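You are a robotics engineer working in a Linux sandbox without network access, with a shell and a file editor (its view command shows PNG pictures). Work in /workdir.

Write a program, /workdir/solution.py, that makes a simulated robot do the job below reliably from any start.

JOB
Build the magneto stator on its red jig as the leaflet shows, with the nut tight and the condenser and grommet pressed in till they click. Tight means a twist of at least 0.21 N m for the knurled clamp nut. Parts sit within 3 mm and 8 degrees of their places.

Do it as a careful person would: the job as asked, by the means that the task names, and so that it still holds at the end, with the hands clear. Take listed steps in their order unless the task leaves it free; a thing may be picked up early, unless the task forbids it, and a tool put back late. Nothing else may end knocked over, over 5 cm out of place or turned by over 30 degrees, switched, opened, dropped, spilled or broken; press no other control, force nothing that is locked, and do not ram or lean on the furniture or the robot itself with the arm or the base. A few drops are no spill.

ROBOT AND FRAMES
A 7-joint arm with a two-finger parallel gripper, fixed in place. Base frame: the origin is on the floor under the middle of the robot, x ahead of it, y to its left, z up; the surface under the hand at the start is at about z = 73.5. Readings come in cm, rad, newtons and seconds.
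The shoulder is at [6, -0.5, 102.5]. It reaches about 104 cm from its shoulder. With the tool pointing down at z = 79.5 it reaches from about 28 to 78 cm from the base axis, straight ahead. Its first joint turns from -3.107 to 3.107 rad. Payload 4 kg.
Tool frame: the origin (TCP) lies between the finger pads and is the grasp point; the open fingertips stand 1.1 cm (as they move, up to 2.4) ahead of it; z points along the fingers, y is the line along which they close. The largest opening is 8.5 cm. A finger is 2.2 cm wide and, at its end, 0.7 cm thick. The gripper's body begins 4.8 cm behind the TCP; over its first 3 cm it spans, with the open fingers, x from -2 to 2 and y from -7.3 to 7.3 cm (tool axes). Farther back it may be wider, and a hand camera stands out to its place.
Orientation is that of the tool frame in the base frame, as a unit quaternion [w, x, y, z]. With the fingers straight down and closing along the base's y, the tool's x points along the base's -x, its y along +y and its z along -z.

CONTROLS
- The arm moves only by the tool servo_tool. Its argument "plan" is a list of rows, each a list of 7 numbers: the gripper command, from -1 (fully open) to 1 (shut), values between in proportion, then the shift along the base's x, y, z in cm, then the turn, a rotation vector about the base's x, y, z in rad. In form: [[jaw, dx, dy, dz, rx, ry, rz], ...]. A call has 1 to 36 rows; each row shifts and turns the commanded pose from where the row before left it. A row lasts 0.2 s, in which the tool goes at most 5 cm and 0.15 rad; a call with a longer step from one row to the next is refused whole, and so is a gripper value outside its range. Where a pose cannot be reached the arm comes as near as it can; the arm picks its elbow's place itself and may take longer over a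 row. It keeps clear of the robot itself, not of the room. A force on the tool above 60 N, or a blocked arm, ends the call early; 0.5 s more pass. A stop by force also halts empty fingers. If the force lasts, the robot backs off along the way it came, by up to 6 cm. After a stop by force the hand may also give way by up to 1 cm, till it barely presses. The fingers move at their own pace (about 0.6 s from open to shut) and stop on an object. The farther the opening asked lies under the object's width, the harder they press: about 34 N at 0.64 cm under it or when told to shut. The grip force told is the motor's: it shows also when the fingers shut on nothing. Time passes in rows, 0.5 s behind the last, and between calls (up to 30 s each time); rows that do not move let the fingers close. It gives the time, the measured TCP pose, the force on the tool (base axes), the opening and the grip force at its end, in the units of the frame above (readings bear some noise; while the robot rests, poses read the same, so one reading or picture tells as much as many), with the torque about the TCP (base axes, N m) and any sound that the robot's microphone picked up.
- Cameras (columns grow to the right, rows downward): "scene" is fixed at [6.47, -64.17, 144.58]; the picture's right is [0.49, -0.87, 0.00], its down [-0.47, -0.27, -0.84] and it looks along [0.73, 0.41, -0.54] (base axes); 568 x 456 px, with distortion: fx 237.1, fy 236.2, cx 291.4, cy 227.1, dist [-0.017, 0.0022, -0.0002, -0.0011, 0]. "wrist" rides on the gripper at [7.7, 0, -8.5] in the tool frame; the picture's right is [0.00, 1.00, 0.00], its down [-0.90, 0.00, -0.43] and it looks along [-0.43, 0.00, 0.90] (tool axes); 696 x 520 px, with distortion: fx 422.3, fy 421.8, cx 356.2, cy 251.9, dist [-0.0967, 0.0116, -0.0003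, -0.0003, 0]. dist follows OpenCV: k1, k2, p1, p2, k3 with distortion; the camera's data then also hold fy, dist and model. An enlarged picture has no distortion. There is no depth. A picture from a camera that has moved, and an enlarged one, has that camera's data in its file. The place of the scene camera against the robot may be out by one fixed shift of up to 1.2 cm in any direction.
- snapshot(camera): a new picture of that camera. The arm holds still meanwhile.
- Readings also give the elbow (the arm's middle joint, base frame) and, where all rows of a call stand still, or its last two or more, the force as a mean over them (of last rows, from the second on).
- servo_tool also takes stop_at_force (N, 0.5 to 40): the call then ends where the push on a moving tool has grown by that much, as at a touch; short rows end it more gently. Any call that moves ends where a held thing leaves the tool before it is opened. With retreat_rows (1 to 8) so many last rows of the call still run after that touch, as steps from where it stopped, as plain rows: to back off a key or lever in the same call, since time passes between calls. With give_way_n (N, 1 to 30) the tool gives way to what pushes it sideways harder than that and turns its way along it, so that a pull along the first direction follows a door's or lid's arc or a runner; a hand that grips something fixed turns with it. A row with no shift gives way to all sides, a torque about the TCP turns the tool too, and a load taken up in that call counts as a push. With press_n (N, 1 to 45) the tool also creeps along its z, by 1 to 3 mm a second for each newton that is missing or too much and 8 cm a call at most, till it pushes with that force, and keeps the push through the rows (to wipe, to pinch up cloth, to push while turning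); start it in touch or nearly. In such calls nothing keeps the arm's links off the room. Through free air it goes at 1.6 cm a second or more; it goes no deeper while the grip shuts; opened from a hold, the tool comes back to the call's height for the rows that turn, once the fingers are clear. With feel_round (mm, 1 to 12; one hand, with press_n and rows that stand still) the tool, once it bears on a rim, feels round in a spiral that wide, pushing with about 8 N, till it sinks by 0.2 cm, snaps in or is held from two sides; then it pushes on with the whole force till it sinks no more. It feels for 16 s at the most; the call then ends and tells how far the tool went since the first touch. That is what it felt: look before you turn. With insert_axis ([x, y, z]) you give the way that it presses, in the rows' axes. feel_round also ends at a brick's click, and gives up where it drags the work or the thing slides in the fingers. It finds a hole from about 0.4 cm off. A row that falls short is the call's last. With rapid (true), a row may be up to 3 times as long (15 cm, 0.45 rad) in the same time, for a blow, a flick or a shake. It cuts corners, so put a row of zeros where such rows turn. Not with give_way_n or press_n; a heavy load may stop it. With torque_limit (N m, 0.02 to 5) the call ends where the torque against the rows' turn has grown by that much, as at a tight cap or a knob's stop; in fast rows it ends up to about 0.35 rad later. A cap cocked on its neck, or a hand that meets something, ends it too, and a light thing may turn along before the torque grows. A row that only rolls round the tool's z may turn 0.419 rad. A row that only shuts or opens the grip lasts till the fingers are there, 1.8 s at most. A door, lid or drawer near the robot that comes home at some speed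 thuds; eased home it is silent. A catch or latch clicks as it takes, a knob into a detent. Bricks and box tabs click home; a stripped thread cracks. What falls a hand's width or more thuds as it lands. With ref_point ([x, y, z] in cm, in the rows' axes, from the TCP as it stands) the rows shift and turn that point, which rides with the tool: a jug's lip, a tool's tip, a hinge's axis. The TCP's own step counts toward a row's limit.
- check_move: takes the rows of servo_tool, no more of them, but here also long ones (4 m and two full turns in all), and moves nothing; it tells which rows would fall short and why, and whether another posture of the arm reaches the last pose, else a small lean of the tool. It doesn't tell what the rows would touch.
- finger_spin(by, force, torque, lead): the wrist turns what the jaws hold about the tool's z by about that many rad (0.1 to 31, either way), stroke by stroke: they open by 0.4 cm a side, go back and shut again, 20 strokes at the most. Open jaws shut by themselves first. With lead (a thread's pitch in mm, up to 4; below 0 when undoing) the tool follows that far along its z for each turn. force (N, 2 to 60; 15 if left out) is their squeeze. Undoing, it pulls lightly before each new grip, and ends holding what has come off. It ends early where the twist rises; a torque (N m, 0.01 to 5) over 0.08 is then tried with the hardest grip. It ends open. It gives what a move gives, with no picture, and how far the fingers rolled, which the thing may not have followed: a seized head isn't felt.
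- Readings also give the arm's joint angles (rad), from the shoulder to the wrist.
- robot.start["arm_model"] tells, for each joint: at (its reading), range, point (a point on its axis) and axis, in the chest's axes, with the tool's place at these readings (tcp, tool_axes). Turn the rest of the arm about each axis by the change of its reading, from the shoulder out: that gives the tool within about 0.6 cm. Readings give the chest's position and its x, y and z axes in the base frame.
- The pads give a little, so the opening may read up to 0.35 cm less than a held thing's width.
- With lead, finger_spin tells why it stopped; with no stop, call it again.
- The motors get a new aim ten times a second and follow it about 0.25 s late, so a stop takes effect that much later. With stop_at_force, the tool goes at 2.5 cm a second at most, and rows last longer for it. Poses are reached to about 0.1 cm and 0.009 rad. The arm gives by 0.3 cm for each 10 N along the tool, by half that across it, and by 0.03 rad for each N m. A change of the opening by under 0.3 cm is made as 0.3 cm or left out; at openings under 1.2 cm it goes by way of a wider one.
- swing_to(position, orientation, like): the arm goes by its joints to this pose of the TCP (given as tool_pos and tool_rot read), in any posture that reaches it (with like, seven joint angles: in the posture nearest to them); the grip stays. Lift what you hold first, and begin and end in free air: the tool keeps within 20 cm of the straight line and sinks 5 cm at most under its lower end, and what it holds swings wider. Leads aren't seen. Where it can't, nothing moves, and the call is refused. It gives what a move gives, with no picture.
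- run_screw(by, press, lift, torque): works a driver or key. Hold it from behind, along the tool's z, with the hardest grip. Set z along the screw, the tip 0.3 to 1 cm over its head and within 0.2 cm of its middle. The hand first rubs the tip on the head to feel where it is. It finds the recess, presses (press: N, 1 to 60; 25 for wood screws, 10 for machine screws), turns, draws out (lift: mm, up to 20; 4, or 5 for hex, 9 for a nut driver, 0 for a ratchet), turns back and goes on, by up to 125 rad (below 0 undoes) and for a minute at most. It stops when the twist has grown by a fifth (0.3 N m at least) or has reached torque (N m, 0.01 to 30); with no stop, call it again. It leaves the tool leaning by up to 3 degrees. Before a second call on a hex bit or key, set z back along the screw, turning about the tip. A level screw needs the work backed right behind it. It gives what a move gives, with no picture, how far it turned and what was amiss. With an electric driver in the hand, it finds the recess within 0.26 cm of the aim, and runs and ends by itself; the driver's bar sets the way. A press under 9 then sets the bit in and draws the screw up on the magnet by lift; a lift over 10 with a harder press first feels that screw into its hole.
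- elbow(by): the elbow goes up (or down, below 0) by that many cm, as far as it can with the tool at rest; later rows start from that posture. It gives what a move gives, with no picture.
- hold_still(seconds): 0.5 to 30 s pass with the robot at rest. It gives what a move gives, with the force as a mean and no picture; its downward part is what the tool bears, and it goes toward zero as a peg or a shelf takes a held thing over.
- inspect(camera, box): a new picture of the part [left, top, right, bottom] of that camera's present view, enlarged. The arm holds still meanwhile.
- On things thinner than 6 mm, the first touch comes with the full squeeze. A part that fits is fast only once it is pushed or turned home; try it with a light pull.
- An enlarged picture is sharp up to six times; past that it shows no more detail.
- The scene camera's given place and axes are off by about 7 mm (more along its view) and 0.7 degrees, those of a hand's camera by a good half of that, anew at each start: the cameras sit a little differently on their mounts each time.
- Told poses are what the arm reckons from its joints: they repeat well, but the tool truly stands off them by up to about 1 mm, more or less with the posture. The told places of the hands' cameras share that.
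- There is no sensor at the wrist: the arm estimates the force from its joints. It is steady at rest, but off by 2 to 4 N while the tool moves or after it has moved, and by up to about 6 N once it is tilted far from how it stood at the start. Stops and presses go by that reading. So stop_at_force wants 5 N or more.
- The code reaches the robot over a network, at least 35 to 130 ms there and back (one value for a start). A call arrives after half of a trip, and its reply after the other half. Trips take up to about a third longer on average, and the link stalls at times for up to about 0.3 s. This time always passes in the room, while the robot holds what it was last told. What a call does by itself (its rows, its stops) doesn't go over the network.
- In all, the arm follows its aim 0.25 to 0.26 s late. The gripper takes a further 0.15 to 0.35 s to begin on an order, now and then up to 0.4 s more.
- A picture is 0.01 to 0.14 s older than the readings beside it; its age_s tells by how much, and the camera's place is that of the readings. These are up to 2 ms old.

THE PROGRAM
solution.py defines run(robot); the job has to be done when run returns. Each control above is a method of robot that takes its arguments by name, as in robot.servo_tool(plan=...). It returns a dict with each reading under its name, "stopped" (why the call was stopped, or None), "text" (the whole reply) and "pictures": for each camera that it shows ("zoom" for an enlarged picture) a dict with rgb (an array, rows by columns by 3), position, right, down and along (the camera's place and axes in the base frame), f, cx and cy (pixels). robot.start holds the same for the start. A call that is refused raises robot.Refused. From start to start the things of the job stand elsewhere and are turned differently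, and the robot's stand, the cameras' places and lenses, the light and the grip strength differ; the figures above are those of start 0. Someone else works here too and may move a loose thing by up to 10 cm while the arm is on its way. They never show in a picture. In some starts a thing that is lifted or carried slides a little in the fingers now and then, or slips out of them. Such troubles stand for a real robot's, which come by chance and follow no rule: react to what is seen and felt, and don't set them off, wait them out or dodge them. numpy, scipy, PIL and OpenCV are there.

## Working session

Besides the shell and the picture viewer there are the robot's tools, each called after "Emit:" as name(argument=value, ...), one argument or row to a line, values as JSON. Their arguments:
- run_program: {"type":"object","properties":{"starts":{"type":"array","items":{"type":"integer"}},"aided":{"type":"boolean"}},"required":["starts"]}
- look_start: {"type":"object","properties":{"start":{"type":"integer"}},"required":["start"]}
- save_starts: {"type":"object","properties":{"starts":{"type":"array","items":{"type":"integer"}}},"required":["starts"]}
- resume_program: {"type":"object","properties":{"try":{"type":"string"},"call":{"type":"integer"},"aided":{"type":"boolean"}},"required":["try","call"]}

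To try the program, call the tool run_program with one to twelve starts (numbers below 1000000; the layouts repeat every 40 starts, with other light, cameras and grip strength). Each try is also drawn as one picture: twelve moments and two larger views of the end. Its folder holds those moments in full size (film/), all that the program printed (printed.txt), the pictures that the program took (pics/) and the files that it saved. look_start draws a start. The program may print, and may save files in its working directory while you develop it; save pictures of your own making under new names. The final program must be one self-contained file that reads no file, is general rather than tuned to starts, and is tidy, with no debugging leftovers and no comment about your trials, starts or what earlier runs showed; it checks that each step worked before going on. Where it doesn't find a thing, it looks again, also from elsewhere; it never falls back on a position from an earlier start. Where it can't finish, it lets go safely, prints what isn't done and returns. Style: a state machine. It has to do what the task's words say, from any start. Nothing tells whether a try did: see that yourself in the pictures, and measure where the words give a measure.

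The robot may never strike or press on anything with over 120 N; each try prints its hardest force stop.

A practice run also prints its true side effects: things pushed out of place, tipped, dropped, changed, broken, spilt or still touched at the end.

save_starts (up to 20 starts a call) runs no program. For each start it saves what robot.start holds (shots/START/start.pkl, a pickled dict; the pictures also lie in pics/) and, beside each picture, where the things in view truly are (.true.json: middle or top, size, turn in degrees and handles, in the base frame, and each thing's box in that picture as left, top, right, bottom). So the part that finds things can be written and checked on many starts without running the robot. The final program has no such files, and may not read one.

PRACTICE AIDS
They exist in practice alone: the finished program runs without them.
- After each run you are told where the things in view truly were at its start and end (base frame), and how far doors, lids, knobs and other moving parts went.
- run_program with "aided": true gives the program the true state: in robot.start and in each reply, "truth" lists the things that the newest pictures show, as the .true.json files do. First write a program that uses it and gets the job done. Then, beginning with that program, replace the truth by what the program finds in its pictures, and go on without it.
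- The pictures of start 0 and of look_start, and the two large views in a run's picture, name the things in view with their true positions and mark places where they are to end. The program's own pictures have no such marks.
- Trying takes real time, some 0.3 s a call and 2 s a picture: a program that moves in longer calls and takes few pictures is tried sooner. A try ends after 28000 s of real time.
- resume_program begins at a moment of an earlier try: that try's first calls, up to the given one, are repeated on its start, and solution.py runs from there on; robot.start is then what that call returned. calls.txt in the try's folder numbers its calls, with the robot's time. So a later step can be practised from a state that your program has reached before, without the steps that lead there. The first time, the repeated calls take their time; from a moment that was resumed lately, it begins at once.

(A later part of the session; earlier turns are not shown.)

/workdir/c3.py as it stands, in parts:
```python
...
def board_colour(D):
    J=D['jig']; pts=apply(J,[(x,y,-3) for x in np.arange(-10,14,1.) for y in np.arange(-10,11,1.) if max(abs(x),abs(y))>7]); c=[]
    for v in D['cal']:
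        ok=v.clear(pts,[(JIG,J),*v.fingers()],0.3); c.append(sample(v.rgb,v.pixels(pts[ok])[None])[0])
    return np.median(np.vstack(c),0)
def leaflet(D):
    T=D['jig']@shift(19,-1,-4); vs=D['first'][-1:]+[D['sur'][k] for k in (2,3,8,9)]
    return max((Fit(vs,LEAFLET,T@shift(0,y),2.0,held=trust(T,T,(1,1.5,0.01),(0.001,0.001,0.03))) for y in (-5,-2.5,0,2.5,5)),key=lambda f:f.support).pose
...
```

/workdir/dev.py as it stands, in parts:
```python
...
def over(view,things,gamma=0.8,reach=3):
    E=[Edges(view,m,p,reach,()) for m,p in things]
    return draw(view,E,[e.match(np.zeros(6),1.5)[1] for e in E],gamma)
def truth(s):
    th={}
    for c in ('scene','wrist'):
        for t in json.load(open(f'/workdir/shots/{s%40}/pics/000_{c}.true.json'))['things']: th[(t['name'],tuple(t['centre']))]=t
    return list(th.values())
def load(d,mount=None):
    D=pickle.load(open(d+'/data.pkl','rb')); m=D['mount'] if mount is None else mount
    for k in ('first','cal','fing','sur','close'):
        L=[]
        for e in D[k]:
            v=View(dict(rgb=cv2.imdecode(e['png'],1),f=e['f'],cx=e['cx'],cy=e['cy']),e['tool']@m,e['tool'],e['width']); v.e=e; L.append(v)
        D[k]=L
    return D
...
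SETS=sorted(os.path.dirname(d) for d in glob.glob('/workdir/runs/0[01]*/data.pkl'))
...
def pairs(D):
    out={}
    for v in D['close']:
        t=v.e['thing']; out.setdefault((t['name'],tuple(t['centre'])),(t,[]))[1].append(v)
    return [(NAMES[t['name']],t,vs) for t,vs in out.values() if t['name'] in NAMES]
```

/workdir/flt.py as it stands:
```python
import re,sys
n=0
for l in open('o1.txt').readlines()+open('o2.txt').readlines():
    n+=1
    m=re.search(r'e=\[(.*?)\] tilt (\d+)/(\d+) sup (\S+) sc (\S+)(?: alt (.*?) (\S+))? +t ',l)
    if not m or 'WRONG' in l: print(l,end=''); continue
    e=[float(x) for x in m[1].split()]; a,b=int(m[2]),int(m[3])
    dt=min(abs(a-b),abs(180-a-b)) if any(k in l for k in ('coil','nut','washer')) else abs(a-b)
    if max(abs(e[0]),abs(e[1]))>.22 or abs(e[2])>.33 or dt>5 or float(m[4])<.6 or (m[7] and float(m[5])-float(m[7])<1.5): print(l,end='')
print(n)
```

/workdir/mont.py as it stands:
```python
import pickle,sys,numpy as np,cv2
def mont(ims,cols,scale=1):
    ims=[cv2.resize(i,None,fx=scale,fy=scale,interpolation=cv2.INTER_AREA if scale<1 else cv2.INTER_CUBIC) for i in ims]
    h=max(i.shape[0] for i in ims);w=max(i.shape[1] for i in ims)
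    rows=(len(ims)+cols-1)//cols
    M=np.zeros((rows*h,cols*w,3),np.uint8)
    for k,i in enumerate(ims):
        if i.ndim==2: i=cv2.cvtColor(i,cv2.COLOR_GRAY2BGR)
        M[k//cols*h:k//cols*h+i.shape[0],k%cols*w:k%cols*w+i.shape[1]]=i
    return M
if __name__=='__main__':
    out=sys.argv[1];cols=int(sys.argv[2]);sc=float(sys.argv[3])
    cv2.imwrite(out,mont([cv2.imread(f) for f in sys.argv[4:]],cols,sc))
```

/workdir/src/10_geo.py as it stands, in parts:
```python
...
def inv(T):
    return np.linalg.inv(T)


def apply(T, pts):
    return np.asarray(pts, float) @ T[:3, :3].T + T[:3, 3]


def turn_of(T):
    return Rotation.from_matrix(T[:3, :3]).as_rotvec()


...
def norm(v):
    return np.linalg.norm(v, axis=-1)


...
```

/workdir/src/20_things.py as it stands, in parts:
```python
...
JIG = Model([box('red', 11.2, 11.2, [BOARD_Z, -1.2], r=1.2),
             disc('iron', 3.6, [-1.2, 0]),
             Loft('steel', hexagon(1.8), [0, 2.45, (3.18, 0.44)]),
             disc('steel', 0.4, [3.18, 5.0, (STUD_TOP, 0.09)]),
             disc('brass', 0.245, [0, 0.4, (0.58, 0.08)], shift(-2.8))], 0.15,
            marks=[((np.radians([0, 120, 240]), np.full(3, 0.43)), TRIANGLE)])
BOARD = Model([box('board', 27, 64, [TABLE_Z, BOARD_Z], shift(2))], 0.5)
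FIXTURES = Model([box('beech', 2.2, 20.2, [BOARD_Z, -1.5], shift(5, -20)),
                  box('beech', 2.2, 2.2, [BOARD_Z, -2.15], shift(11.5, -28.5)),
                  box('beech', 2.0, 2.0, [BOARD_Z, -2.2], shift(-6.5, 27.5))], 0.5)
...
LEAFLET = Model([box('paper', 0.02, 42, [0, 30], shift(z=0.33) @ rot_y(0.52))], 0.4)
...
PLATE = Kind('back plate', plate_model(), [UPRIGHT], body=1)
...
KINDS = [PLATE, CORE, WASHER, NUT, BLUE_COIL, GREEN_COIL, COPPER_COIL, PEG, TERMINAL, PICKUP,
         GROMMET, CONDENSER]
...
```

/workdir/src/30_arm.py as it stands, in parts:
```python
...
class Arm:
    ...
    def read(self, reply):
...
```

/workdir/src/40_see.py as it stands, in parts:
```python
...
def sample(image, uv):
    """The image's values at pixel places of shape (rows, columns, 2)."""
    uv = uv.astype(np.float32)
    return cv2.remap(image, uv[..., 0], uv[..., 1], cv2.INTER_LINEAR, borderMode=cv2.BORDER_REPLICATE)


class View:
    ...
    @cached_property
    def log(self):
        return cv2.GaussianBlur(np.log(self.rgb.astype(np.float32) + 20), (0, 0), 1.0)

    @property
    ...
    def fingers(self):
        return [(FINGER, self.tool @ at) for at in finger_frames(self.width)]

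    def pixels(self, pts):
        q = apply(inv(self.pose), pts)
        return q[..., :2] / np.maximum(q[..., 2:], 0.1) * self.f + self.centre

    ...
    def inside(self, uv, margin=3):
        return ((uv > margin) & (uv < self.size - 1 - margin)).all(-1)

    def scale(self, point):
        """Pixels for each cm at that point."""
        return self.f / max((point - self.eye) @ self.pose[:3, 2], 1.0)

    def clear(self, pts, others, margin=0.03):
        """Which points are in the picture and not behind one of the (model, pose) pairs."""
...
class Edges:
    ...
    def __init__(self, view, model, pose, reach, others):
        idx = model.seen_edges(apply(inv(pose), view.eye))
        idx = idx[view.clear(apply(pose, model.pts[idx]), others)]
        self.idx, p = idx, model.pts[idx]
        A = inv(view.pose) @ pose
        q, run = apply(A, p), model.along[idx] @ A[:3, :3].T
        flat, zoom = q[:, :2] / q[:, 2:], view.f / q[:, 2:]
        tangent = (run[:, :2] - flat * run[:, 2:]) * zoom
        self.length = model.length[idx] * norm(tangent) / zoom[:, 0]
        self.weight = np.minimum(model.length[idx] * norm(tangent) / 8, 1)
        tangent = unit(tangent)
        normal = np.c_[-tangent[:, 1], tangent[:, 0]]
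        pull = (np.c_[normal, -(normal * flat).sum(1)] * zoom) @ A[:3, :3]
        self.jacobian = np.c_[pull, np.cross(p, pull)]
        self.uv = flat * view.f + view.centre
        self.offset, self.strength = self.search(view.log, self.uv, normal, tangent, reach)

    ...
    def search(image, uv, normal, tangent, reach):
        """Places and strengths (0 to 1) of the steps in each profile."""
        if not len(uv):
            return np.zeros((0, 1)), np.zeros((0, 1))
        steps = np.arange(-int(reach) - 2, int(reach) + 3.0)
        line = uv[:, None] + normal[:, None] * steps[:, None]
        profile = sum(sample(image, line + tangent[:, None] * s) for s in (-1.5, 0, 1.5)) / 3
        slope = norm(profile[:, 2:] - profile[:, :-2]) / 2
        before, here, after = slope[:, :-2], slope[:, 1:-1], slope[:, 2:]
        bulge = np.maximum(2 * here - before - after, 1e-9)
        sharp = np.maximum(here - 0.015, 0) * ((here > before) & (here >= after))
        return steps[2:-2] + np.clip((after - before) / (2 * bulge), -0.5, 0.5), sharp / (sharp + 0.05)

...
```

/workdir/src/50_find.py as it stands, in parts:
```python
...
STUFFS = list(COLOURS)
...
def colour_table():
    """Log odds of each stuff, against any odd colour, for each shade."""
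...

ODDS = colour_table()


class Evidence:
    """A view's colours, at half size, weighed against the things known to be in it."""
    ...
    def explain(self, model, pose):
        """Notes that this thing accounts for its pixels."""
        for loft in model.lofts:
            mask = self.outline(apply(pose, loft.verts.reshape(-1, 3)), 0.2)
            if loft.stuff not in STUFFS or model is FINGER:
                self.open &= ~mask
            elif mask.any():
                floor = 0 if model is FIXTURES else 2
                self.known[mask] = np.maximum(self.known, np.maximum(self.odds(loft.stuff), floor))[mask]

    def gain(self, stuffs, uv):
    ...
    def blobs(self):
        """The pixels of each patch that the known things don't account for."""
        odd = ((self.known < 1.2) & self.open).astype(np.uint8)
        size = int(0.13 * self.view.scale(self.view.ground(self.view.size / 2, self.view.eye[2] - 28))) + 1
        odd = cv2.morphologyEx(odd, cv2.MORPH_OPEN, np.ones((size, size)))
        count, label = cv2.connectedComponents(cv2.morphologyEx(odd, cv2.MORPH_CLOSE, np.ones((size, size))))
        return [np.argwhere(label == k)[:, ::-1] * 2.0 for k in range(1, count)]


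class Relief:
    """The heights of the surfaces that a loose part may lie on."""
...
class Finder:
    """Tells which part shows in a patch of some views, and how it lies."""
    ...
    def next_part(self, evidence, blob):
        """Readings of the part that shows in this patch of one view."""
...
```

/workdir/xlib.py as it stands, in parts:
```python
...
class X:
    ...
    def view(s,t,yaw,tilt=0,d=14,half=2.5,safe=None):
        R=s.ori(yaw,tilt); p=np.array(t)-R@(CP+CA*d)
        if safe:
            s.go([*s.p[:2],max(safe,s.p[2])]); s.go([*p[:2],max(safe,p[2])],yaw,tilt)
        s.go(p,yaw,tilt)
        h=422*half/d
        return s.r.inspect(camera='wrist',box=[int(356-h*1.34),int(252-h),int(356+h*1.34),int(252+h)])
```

View /workdir/v/a.png

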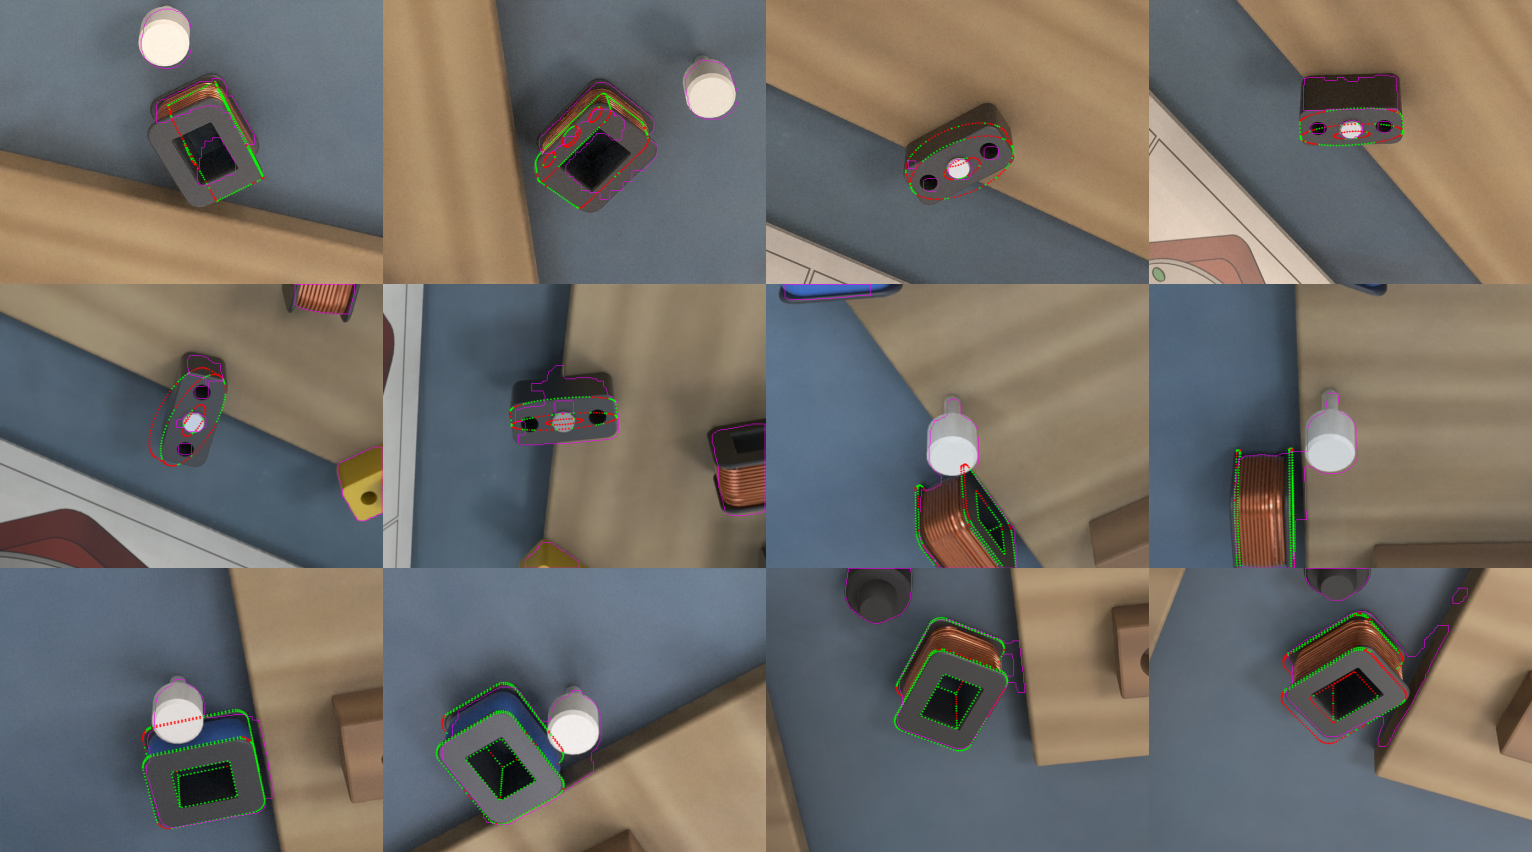

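```bash
cd /workdir && cat > c6.py <<'E'
from dev import *
from c3 import board_colour,leaflet
KN={k.name:k for k in KINDS}; KN['plate']=PLATE
def col(rgb,ref):
    r,g,b=(np.log(rgb+8.)-np.log(ref+8)).T; return np.c_[r-b,g-(r+b)/2,(r+g+b)/3]
for si in range(14):
    D=load(SETS[si]); ref=board_colour(D); J=D['jig']
    T=[];B=[]
    for v in D['sur']:
        im=cv2.GaussianBlur(v.rgb,(0,0),1.2)
        for L,xs,z in ((T,np.arange(-20,-13,.5),-4),(B,np.arange(-10,14,1.),-3)):
            pts=apply(J,[(x,y,z) for x in xs for y in np.arange(-30,30,.5)]); ok=v.clear(pts,[(JIG,J),(FIXTURES,J),*v.fingers()],0.3)
            if ok.sum()>20: L.append(col(sample(im,v.pixels(pts[ok])[None])[0],ref))
    K=[]
    for name,t,vs in pairs(D):
        if name in('pickup','grommet'):
            for v in vs:
                c=np.array(t['centre']); uv=v.pixels(c)+np.random.uniform(-.45,.45,(200,2))*v.scale(c)
                K.append(col(sample(cv2.GaussianBlur(v.rgb,(0,0),1.2),uv[None])[0],ref))
    f=lambda A:' '.join('%5.2f/%5.2f/%5.2f'%tuple(np.percentile(np.vstack(A)[:,k],(10,50,90))) for k in range(3)) if len(A) else ''
    print(si,ref.astype(int),'T',f(T),'|B',f(B),'|K',f(K))
E
python3 c6.py
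```

```text
0 [153 129  94] T -0.80/-0.78/-0.69 -0.06/-0.04/-0.03 -0.30/-0.11/-0.00 |B -0.46/-0.01/ 0.04 -0.06/-0.00/ 0.01 -0.21/-0.01/ 0.30 |K -0.50/-0.46/-0.42 -0.07/-0.07/-0.05 -0.65/-0.43/ 0.64
1 [136 106  80] T -0.79/-0.77/-0.74 -0.04/-0.03/-0.02 -0.19/-0.09/ 0.02 |B -0.45/-0.01/ 0.03 -0.04/ 0.01/ 0.02 -0.18/ 0.02/ 0.39 |K -0.46/-0.43/-0.36 -0.06/-0.04/-0.02 -1.35/-0.81/ 0.42
2 [152 131 101] T -0.78/-0.75/-0.69 -0.05/-0.04/-0.03 -0.37/-0.19/ 0.01 |B -0.47/-0.01/ 0.04 -0.05/ 0.00/ 0.01 -0.22/-0.01/ 0.40 |K -0.50/-0.49/-0.43 -0.06/-0.06/-0.04 -0.70/-0.46/ 0.51
3 [171 138 104] T -0.77/-0.74/-0.67 -0.06/-0.04/-0.03 -0.29/-0.14/-0.05 |B -0.44/-0.01/ 0.03 -0.05/-0.00/ 0.01 -0.19/ 0.03/ 0.43 |K -0.47/-0.46/-0.42 -0.07/-0.06/-0.05 -0.68/-0.44/ 0.52
4 [151 129  97] T -0.79/-0.76/-0.67 -0.06/-0.04/-0.03 -0.18/-0.08/ 0.01 |B -0.45/-0.00/ 0.04 -0.05/-0.00/ 0.01 -0.18/ 0.04/ 0.30 |K -0.48/-0.47/-0.45 -0.06/-0.06/-0.05 -0.55/-0.53/-0.52
5 [170 141 100] T -0.79/-0.77/-0.74 -0.05/-0.04/-0.03 -0.24/-0.12/-0.02 |B -0.48/-0.01/ 0.04 -0.06/-0.01/ 0.01 -0.29/-0.03/ 0.29 |K -0.51/-0.47/-0.41 -0.07/-0.06/-0.05 -0.83/-0.49/ 0.52
6 [145 121  90] T -0.80/-0.77/-0.62 -0.05/-0.03/-0.02 -0.29/-0.14/ 0.00 |B -0.46/-0.01/ 0.03 -0.05/ 0.00/ 0.02 -0.19/ 0.04/ 0.46 |K -0.49/-0.47/-0.42 -0.06/-0.05/-0.04 -0.60/-0.46/ 0.65
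7 [149 115  80] T -0.81/-0.79/-0.73 -0.05/-0.04/-0.03 -0.21/-0.07/ 0.02 |B -0.50/-0.02/ 0.02 -0.05/-0.00/ 0.01 -0.19/ 0.03/ 0.44 |K -0.56/-0.52/-0.19 -0.07/-0.06/-0.03 -1.20/-0.50/ 0.60
8 [125 108  84] T -0.79/-0.76/-0.55 -0.05/-0.03/-0.02 -0.26/-0.11/-0.05 |B -0.48/-0.01/ 0.03 -0.05/ 0.00/ 0.02 -0.15/ 0.05/ 0.40 |K -0.53/-0.49/-0.45 -0.06/-0.05/-0.04 -0.67/-0.51/ 0.23
9 [141 125 100] T -0.81/-0.78/-0.75 -0.05/-0.04/-0.03 -0.26/-0.16/-0.09 |B -0.45/-0.01/ 0.04 -0.05/-0.01/ 0.01 -0.21/ 0.01/ 0.38 |K -0.49/-0.48/-0.44 -0.06/-0.06/-0.05 -0.58/-0.52/ 0.57
10 [181 149 111] T -0.77/-0.74/-0.72 -0.05/-0.04/-0.03 -0.26/-0.11/ 0.01 |B -0.44/-0.00/ 0.04 -0.05/-0.00/ 0.01 -0.23/-0.04/ 0.41 |K -0.45/-0.43/-0.22 -0.07/-0.06/-0.05 -1.18/-0.41/ 0.48
11 [134 125 104] T -0.78/-0.76/-0.73 -0.04/-0.03/-0.02 -0.19/-0.11/ 0.03 |B -0.42/-0.01/ 0.04 -0.04/ 0.01/ 0.02 -0.22/-0.00/ 0.44 |K -0.46/-0.44/-0.39 -0.05/-0.04/-0.03 -0.68/-0.54/ 0.54
12 [161 135 105] T -0.77/-0.74/-0.72 -0.05/-0.04/-0.03 -0.25/-0.15/-0.00 |B -0.43/-0.00/ 0.05 -0.05/-0.00/ 0.01 -0.23/ 0.00/ 0.45 |K -0.47/-0.45/-0.40 -0.07/-0.06/-0.04 -0.55/-0.34/ 0.46
13 [157 129  98] T -0.79/-0.77/-0.73 -0.04/-0.03/-0.02 -0.31/-0.16/ 0.00 |B -0.44/-0.01/ 0.04 -0.04/ 0.00/ 0.02 -0.26/-0.04/ 0.33 |K -0.47/-0.46/-0.44 -0.06/-0.04/-0.04 -0.62/-0.60/-0.57
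```

```bash
cd /workdir && python3 - <<'E'
s=open('src/40_see.py').read()
s=s.replace("""    def log(self):
        return cv2.GaussianBlur(np.log(self.rgb.astype(np.float32) + 20), (0, 0), 1.0)
""","""    def smooth(self):
        return cv2.GaussianBlur(self.rgb.astype(np.float32), (0, 0), 1.0)
""")
s=s.replace("self.search(view.log,","self.search(view.smooth,")
s=s.replace("""        slope = norm(profile[:, 2:] - profile[:, :-2]) / 2
""","""        change = (profile[:, 2:] - profile[:, :-2]) / 2
        slope, contrast = norm(change), norm(change / (profile[:, 1:-1] + 20))[:, 1:-1]
""")
s=s.replace("sharp = np.maximum(here - 0.015, 0) * (","sharp = np.maximum(contrast - 0.015, 0) * (")
open('src/40_see.py','w').write(s)

s=open('src/50_find.py').read()
s=s.replace("""ODDS = colour_table()
""","""ODDS = colour_table()
PART_ODDS = ODDS[STUFFS.index('alu'):].max(0)
""")
s=s.replace("""        odd = ((self.known < 1.2) & self.open).astype(np.uint8)
""","""        odd = ((self.known < np.maximum(PART_ODDS[self.shade] - 0.5, 1.2)) & self.open).astype(np.uint8)
""")
s=s.replace("""                floor = 0 if model is FIXTURES else 2
                self.known[mask] = np.maximum(self.known, np.maximum(self.odds(loft.stuff), floor))[mask]
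""","""                odds = self.odds(loft.stuff)
                if model is not FIXTURES:
                    odds = np.maximum(odds, np.maximum(PART_ODDS[self.shade] - 0.3, 2))
                self.known[mask] = np.maximum(self.known, odds)[mask]
""")
open('src/50_find.py','w').write(s)
E
sed -i 's/v\.log/v.smooth/' probes/collect.py
cp o1.txt p1.txt; cp o2.txt p2.txt
(python3 c4.py 0 1 2 3 4 5 6 > o1.txt & python3 c4.py 7 8 9 10 11 12 13 > o2.txt; wait); python3 flt.py
cat > st.py <<'E'
import re,sys,numpy as np,collections
for fs in (('p1.txt','p2.txt'),('o1.txt','o2.txt')):
    S=collections.defaultdict(list)
    for f in fs:
        for l in open(f):
            m=re.search(r'\d+ (.{14}) e=\[(.*?)\] tilt (\d+)/(\d+) sup (\S+) sc (\S+)',l)
            if m: S[m[1]].append([float(x) for x in m[2].split()]+[float(m[5]),float(m[6])])
    for k,v in sorted(S.items()): print(k,len(v),np.mean(v,0).round(2),np.std(v,0).round(2),np.min(v,0)[3:])
    print()
E
python3 st.py
```

```text
0 pickup         e=[-0.02 -0.03 -0.06] tilt 1/0 sup 0.72 sc 19.6 alt pickup 18.5 t 0.03 2.18
4 pickup         e=[-0.06  0.07 -0.03] tilt 90/90 sup 0.94 sc 24.9 alt pickup 24.4 t 0.04 1.72
7 pickup         e=[ 0.08  0.19 -0.44] tilt 0/0 sup 0.80 sc 22.1 alt pickup 20.2 t 0.03 2.53
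9 peg           copper coil WRONG e=[ 3.75 -1.88 -1.03] tilt 2/0 sup 0.83 sc 25.2 alt copper coil 22.6 t 0.04 2.40
9 copper coil    e=[-0.04 -0.04 -0.34] tilt 1/0 sup 0.90 sc 31.1 alt copper coil 27.6 t 0.03 2.72
10 copper coil    e=[ 0.23  0.01 -0.41] tilt 90/90 sup 0.76 sc 29.1 alt copper coil 24.8 t 0.03 2.27
11 plate          e=[ 0.06 -0.1  -0.21] tilt 0/0 sup 0.60 sc 460.8 alt back plate 460.5 t 0.08 1.55
12 peg           blue coil WRONG e=[ 2.19  0.21 -0.45] tilt 90/0 sup 0.87 sc 34.6 alt pickup 17.4 t 0.05 2.31
13 pickup         e=[-0.09 -0.02  0.01] tilt 90/90 sup 0.93 sc 24.1 alt pickup 22.8 t 0.04 1.49
231
blue coil      13 [-3.000e-02 -0.000e+00 -1.100e-01  9.300e-01  3.125e+01] [0.05 0.05 0.07 0.03 3.05] [ 0.84 26.  ]
condenser      1 [-0.05  0.1   0.08  0.93 19.5 ] [0. 0. 0. 0. 0.] [ 0.93 19.5 ]
copper coil    51 [-2.000e-02 -1.000e-02 -1.200e-01  9.000e-01  2.979e+01] [0.07 0.07 0.1  0.06 3.76] [ 0.72 17.7 ]
core           13 [-3.0000e-02 -2.0000e-02 -1.2000e-01  8.7000e-01  2.0989e+02] [0.07 0.05 0.05 0.03 7.31] [  0.82 192.3 ]
green coil     13 [-3.000e-02 -1.000e-02 -1.100e-01  9.300e-01  2.918e+01] [0.06 0.08 0.07 0.04 2.37] [ 0.84 26.7 ]
grommet        1 [ 0.04  0.06 -0.08  0.77 13.7 ] [0. 0. 0. 0. 0.] [ 0.77 13.7 ]
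nut            1 [-0.06  0.   -0.14  0.8  28.4 ] [0. 0. 0. 0. 0.] [ 0.8 28.4]
peg            76 [-3.000e-02 -1.000e-02 -6.000e-02  9.000e-01  1.047e+01] [0.05 0.06 0.06 0.08 1.  ] [0.66 7.5 ]
pickup         11 [-4.000e-02 -1.000e-02 -1.400e-01  9.500e-01  2.487e+01] [0.04 0.06 0.08 0.09 1.4 ] [ 0.67 22.5 ]
plate          13 [-0.0000e+00 -1.0000e-02 -1.0000e-01  9.0000e-01  6.0602e+02] [ 0.06  0.06  0.05  0.08 33.28] [  0.63 513.7 ]
terminal block 2 [-0.04  0.05  0.    0.9  20.5 ] [0.01 0.01 0.03 0.09 2.4 ] [ 0.8 18.1]
washer         13 [-2.000e-02 -1.000e-02 -1.200e-01  8.900e-01  2.496e+01] [0.05 0.04 0.09 0.05 2.18] [ 0.72 17.6 ]

blue coil      14 [-3.000e-02  0.000e+00 -1.200e-01  9.200e-01  3.115e+01] [0.05 0.05 0.07 0.03 3.05] [ 0.83 25.9 ]
condenser      1 [-0.03  0.09  0.06  0.94 19.6 ] [0. 0. 0. 0. 0.] [ 0.94 19.6 ]
copper coil    56 [-3.000e-02 -1.000e-02 -1.100e-01  9.100e-01  3.014e+01] [0.06 0.07 0.1  0.05 3.55] [ 0.76 19.3 ]
core           14 [-3.0000e-02 -2.0000e-02 -1.2000e-01  8.7000e-01  2.0966e+02] [0.07 0.05 0.05 0.03 7.39] [  0.82 190.8 ]
green coil     14 [-3.000e-02 -1.000e-02 -1.000e-01  9.300e-01  2.974e+01] [0.06 0.07 0.07 0.03 2.9 ] [ 0.89 26.  ]
grommet        1 [ 0.04  0.06 -0.08  0.74 13.4 ] [0. 0. 0. 0. 0.] [ 0.74 13.4 ]
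nut            2 [-6.00e-02  2.00e-02 -1.60e-01  7.40e-01  2.77e+01] [0.02 0.02 0.02 0.02 0.1 ] [ 0.73 27.6 ]
peg            82 [-3.000e-02 -1.000e-02 -6.000e-02  8.900e-01  1.039e+01] [0.05 0.06 0.05 0.09 1.13] [0.6 7. ]
pickup         14 [-2.000e-02 -0.000e+00 -1.600e-01  9.200e-01  2.429e+01] [0.05 0.08 0.11 0.1  1.92] [ 0.69 19.6 ]
plate          14 [-0.0000e+00 -1.0000e-02 -1.1000e-01  8.8000e-01  6.0415e+02] [ 0.06  0.06  0.05  0.09 43.21] [  0.6 460.8]
terminal block 3 [-0.06  0.04 -0.03  0.93 21.17] [0.02 0.04 0.04 0.1  3.26] [ 0.79 16.6 ]
washer         14 [-2.000e-02 -1.000e-02 -1.300e-01  8.800e-01  2.488e+01] [0.05 0.04 0.08 0.06 2.14] [ 0.68 17.4 ]
```

```bash
cd /workdir && cat > c5.py <<'E'
from dev import *
from c3 import board_colour,leaflet
out=[]
for si in (11,0,10,3):
    D=load(SETS[si]); ref=board_colour(D); J=D['jig']; L=leaflet(D); print(si,SETS[si],ref)
    fixed=[(JIG,J),(FIXTURES,J),(LEAFLET,L)]
    relief=Relief(J,[(JIG,J),(BOARD,J),(FIXTURES,J)])
    for name,t,vs in pairs(D):
        if name!='plate': continue
        ev=[Evidence(v,ref) for v in vs]
        for e in ev:
            for m,p in fixed+e.view.fingers(): e.explain(m,p)
        F=Finder(ev,relief,fixed)
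        uv=vs[0].pixels(np.array(t['centre'])); bl=ev[0].blobs()
        b=min(bl,key=lambda b:norm(b-uv).min())
        R=F.next_part(ev[0],b); p=R[0]
        print(name,t['yaw'],[(round(np.degrees(turn_of(q.pose)[2])),round(q.score,1)) for q in R])
        for e in ev: out.append(over(e.view,[p.solid],1.5))
cv2.imwrite('v/a.png',mont(out[:16],4,0.55))
E
python3 c5.py
```

```text
11 /workdir/runs/010_start75 [134.  125.  104.5]
plate -90.0 [(61, np.float64(460.8)), (134, np.float64(460.5))]
0 /workdir/runs/009_start1 [153.5 129.   94. ]
plate -90.0 [(0, np.float64(624.3)), (-138, np.float64(562.2))]
10 /workdir/runs/010_start70 [181. 149. 111.]
plate -90.0 [(0, np.float64(627.9)), (62, np.float64(574.2))]
3 /workdir/runs/010_start44 [171. 138. 104.]
plate -90.0 [(0, np.float64(633.1)), (0, np.float64(633.0))]
```

View /workdir/v/a.png

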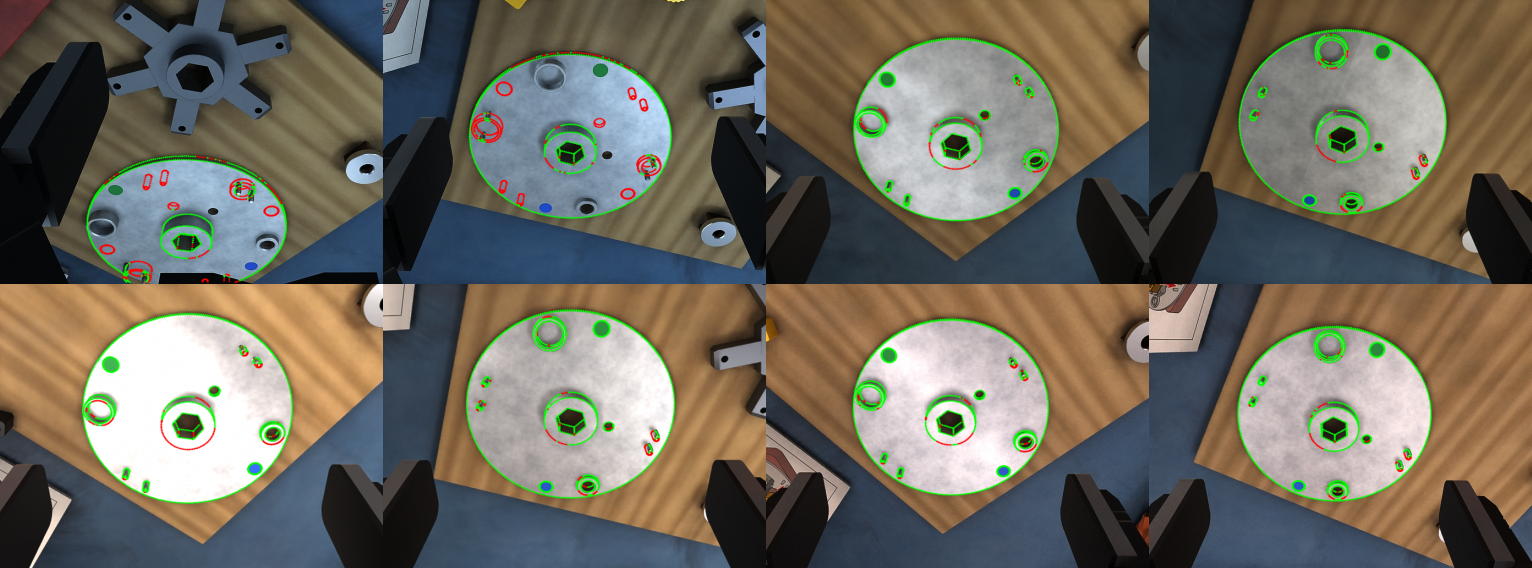

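```bash
cd /workdir && python3 - <<'E'
from dev import *
import collections
C=collections.Counter()
for s in range(40):
    for t in truth(s): C[t['name']]+=1
print(C)
print(json.load(open('shots/3/pics/000_scene.true.json')).keys())
out=[]
for si in range(14):
    D=load(SETS[si]); J=D['jig']
    # orthophoto of first+survey views at table height
    xs=np.arange(-30,45,.25); ys=np.arange(-56,52,.25)
    P=apply(J,np.stack([*np.meshgrid(xs,ys),np.full((len(ys),len(xs)),-3.5)],-1)); im=np.zeros(P.shape,np.uint8)
    for v in D['first']+D['sur']:
        uv=v.pixels(P); ok=v.inside(uv)&(apply(inv(v.pose),P)[...,2]>1)
        ok[ok]=v.clear(P[ok],v.fingers(),0.2); im[ok]=sample(v.rgb,uv)[ok]
    for y in (-38,37): im[int((y+56)*4)]=255
    out.append(im[::-1,:,::-1].copy())
cv2.imwrite('v/a.png',mont(out[:12],6,0.8))
E
```

```text
Counter({'white locking peg': 210, 'copper lighting coil': 160, 'stator back plate': 40, 'six pole core': 40, 'thick clamp washer': 40, 'green charge coil': 40, 'blue battery coil': 40, 'black pulse pickup': 40, 'yellow terminal block': 16, 'knurled clamp nut': 9, 'silver condenser': 4, 'black cable grommet': 1})
dict_keys(['time_s', 'things'])
```

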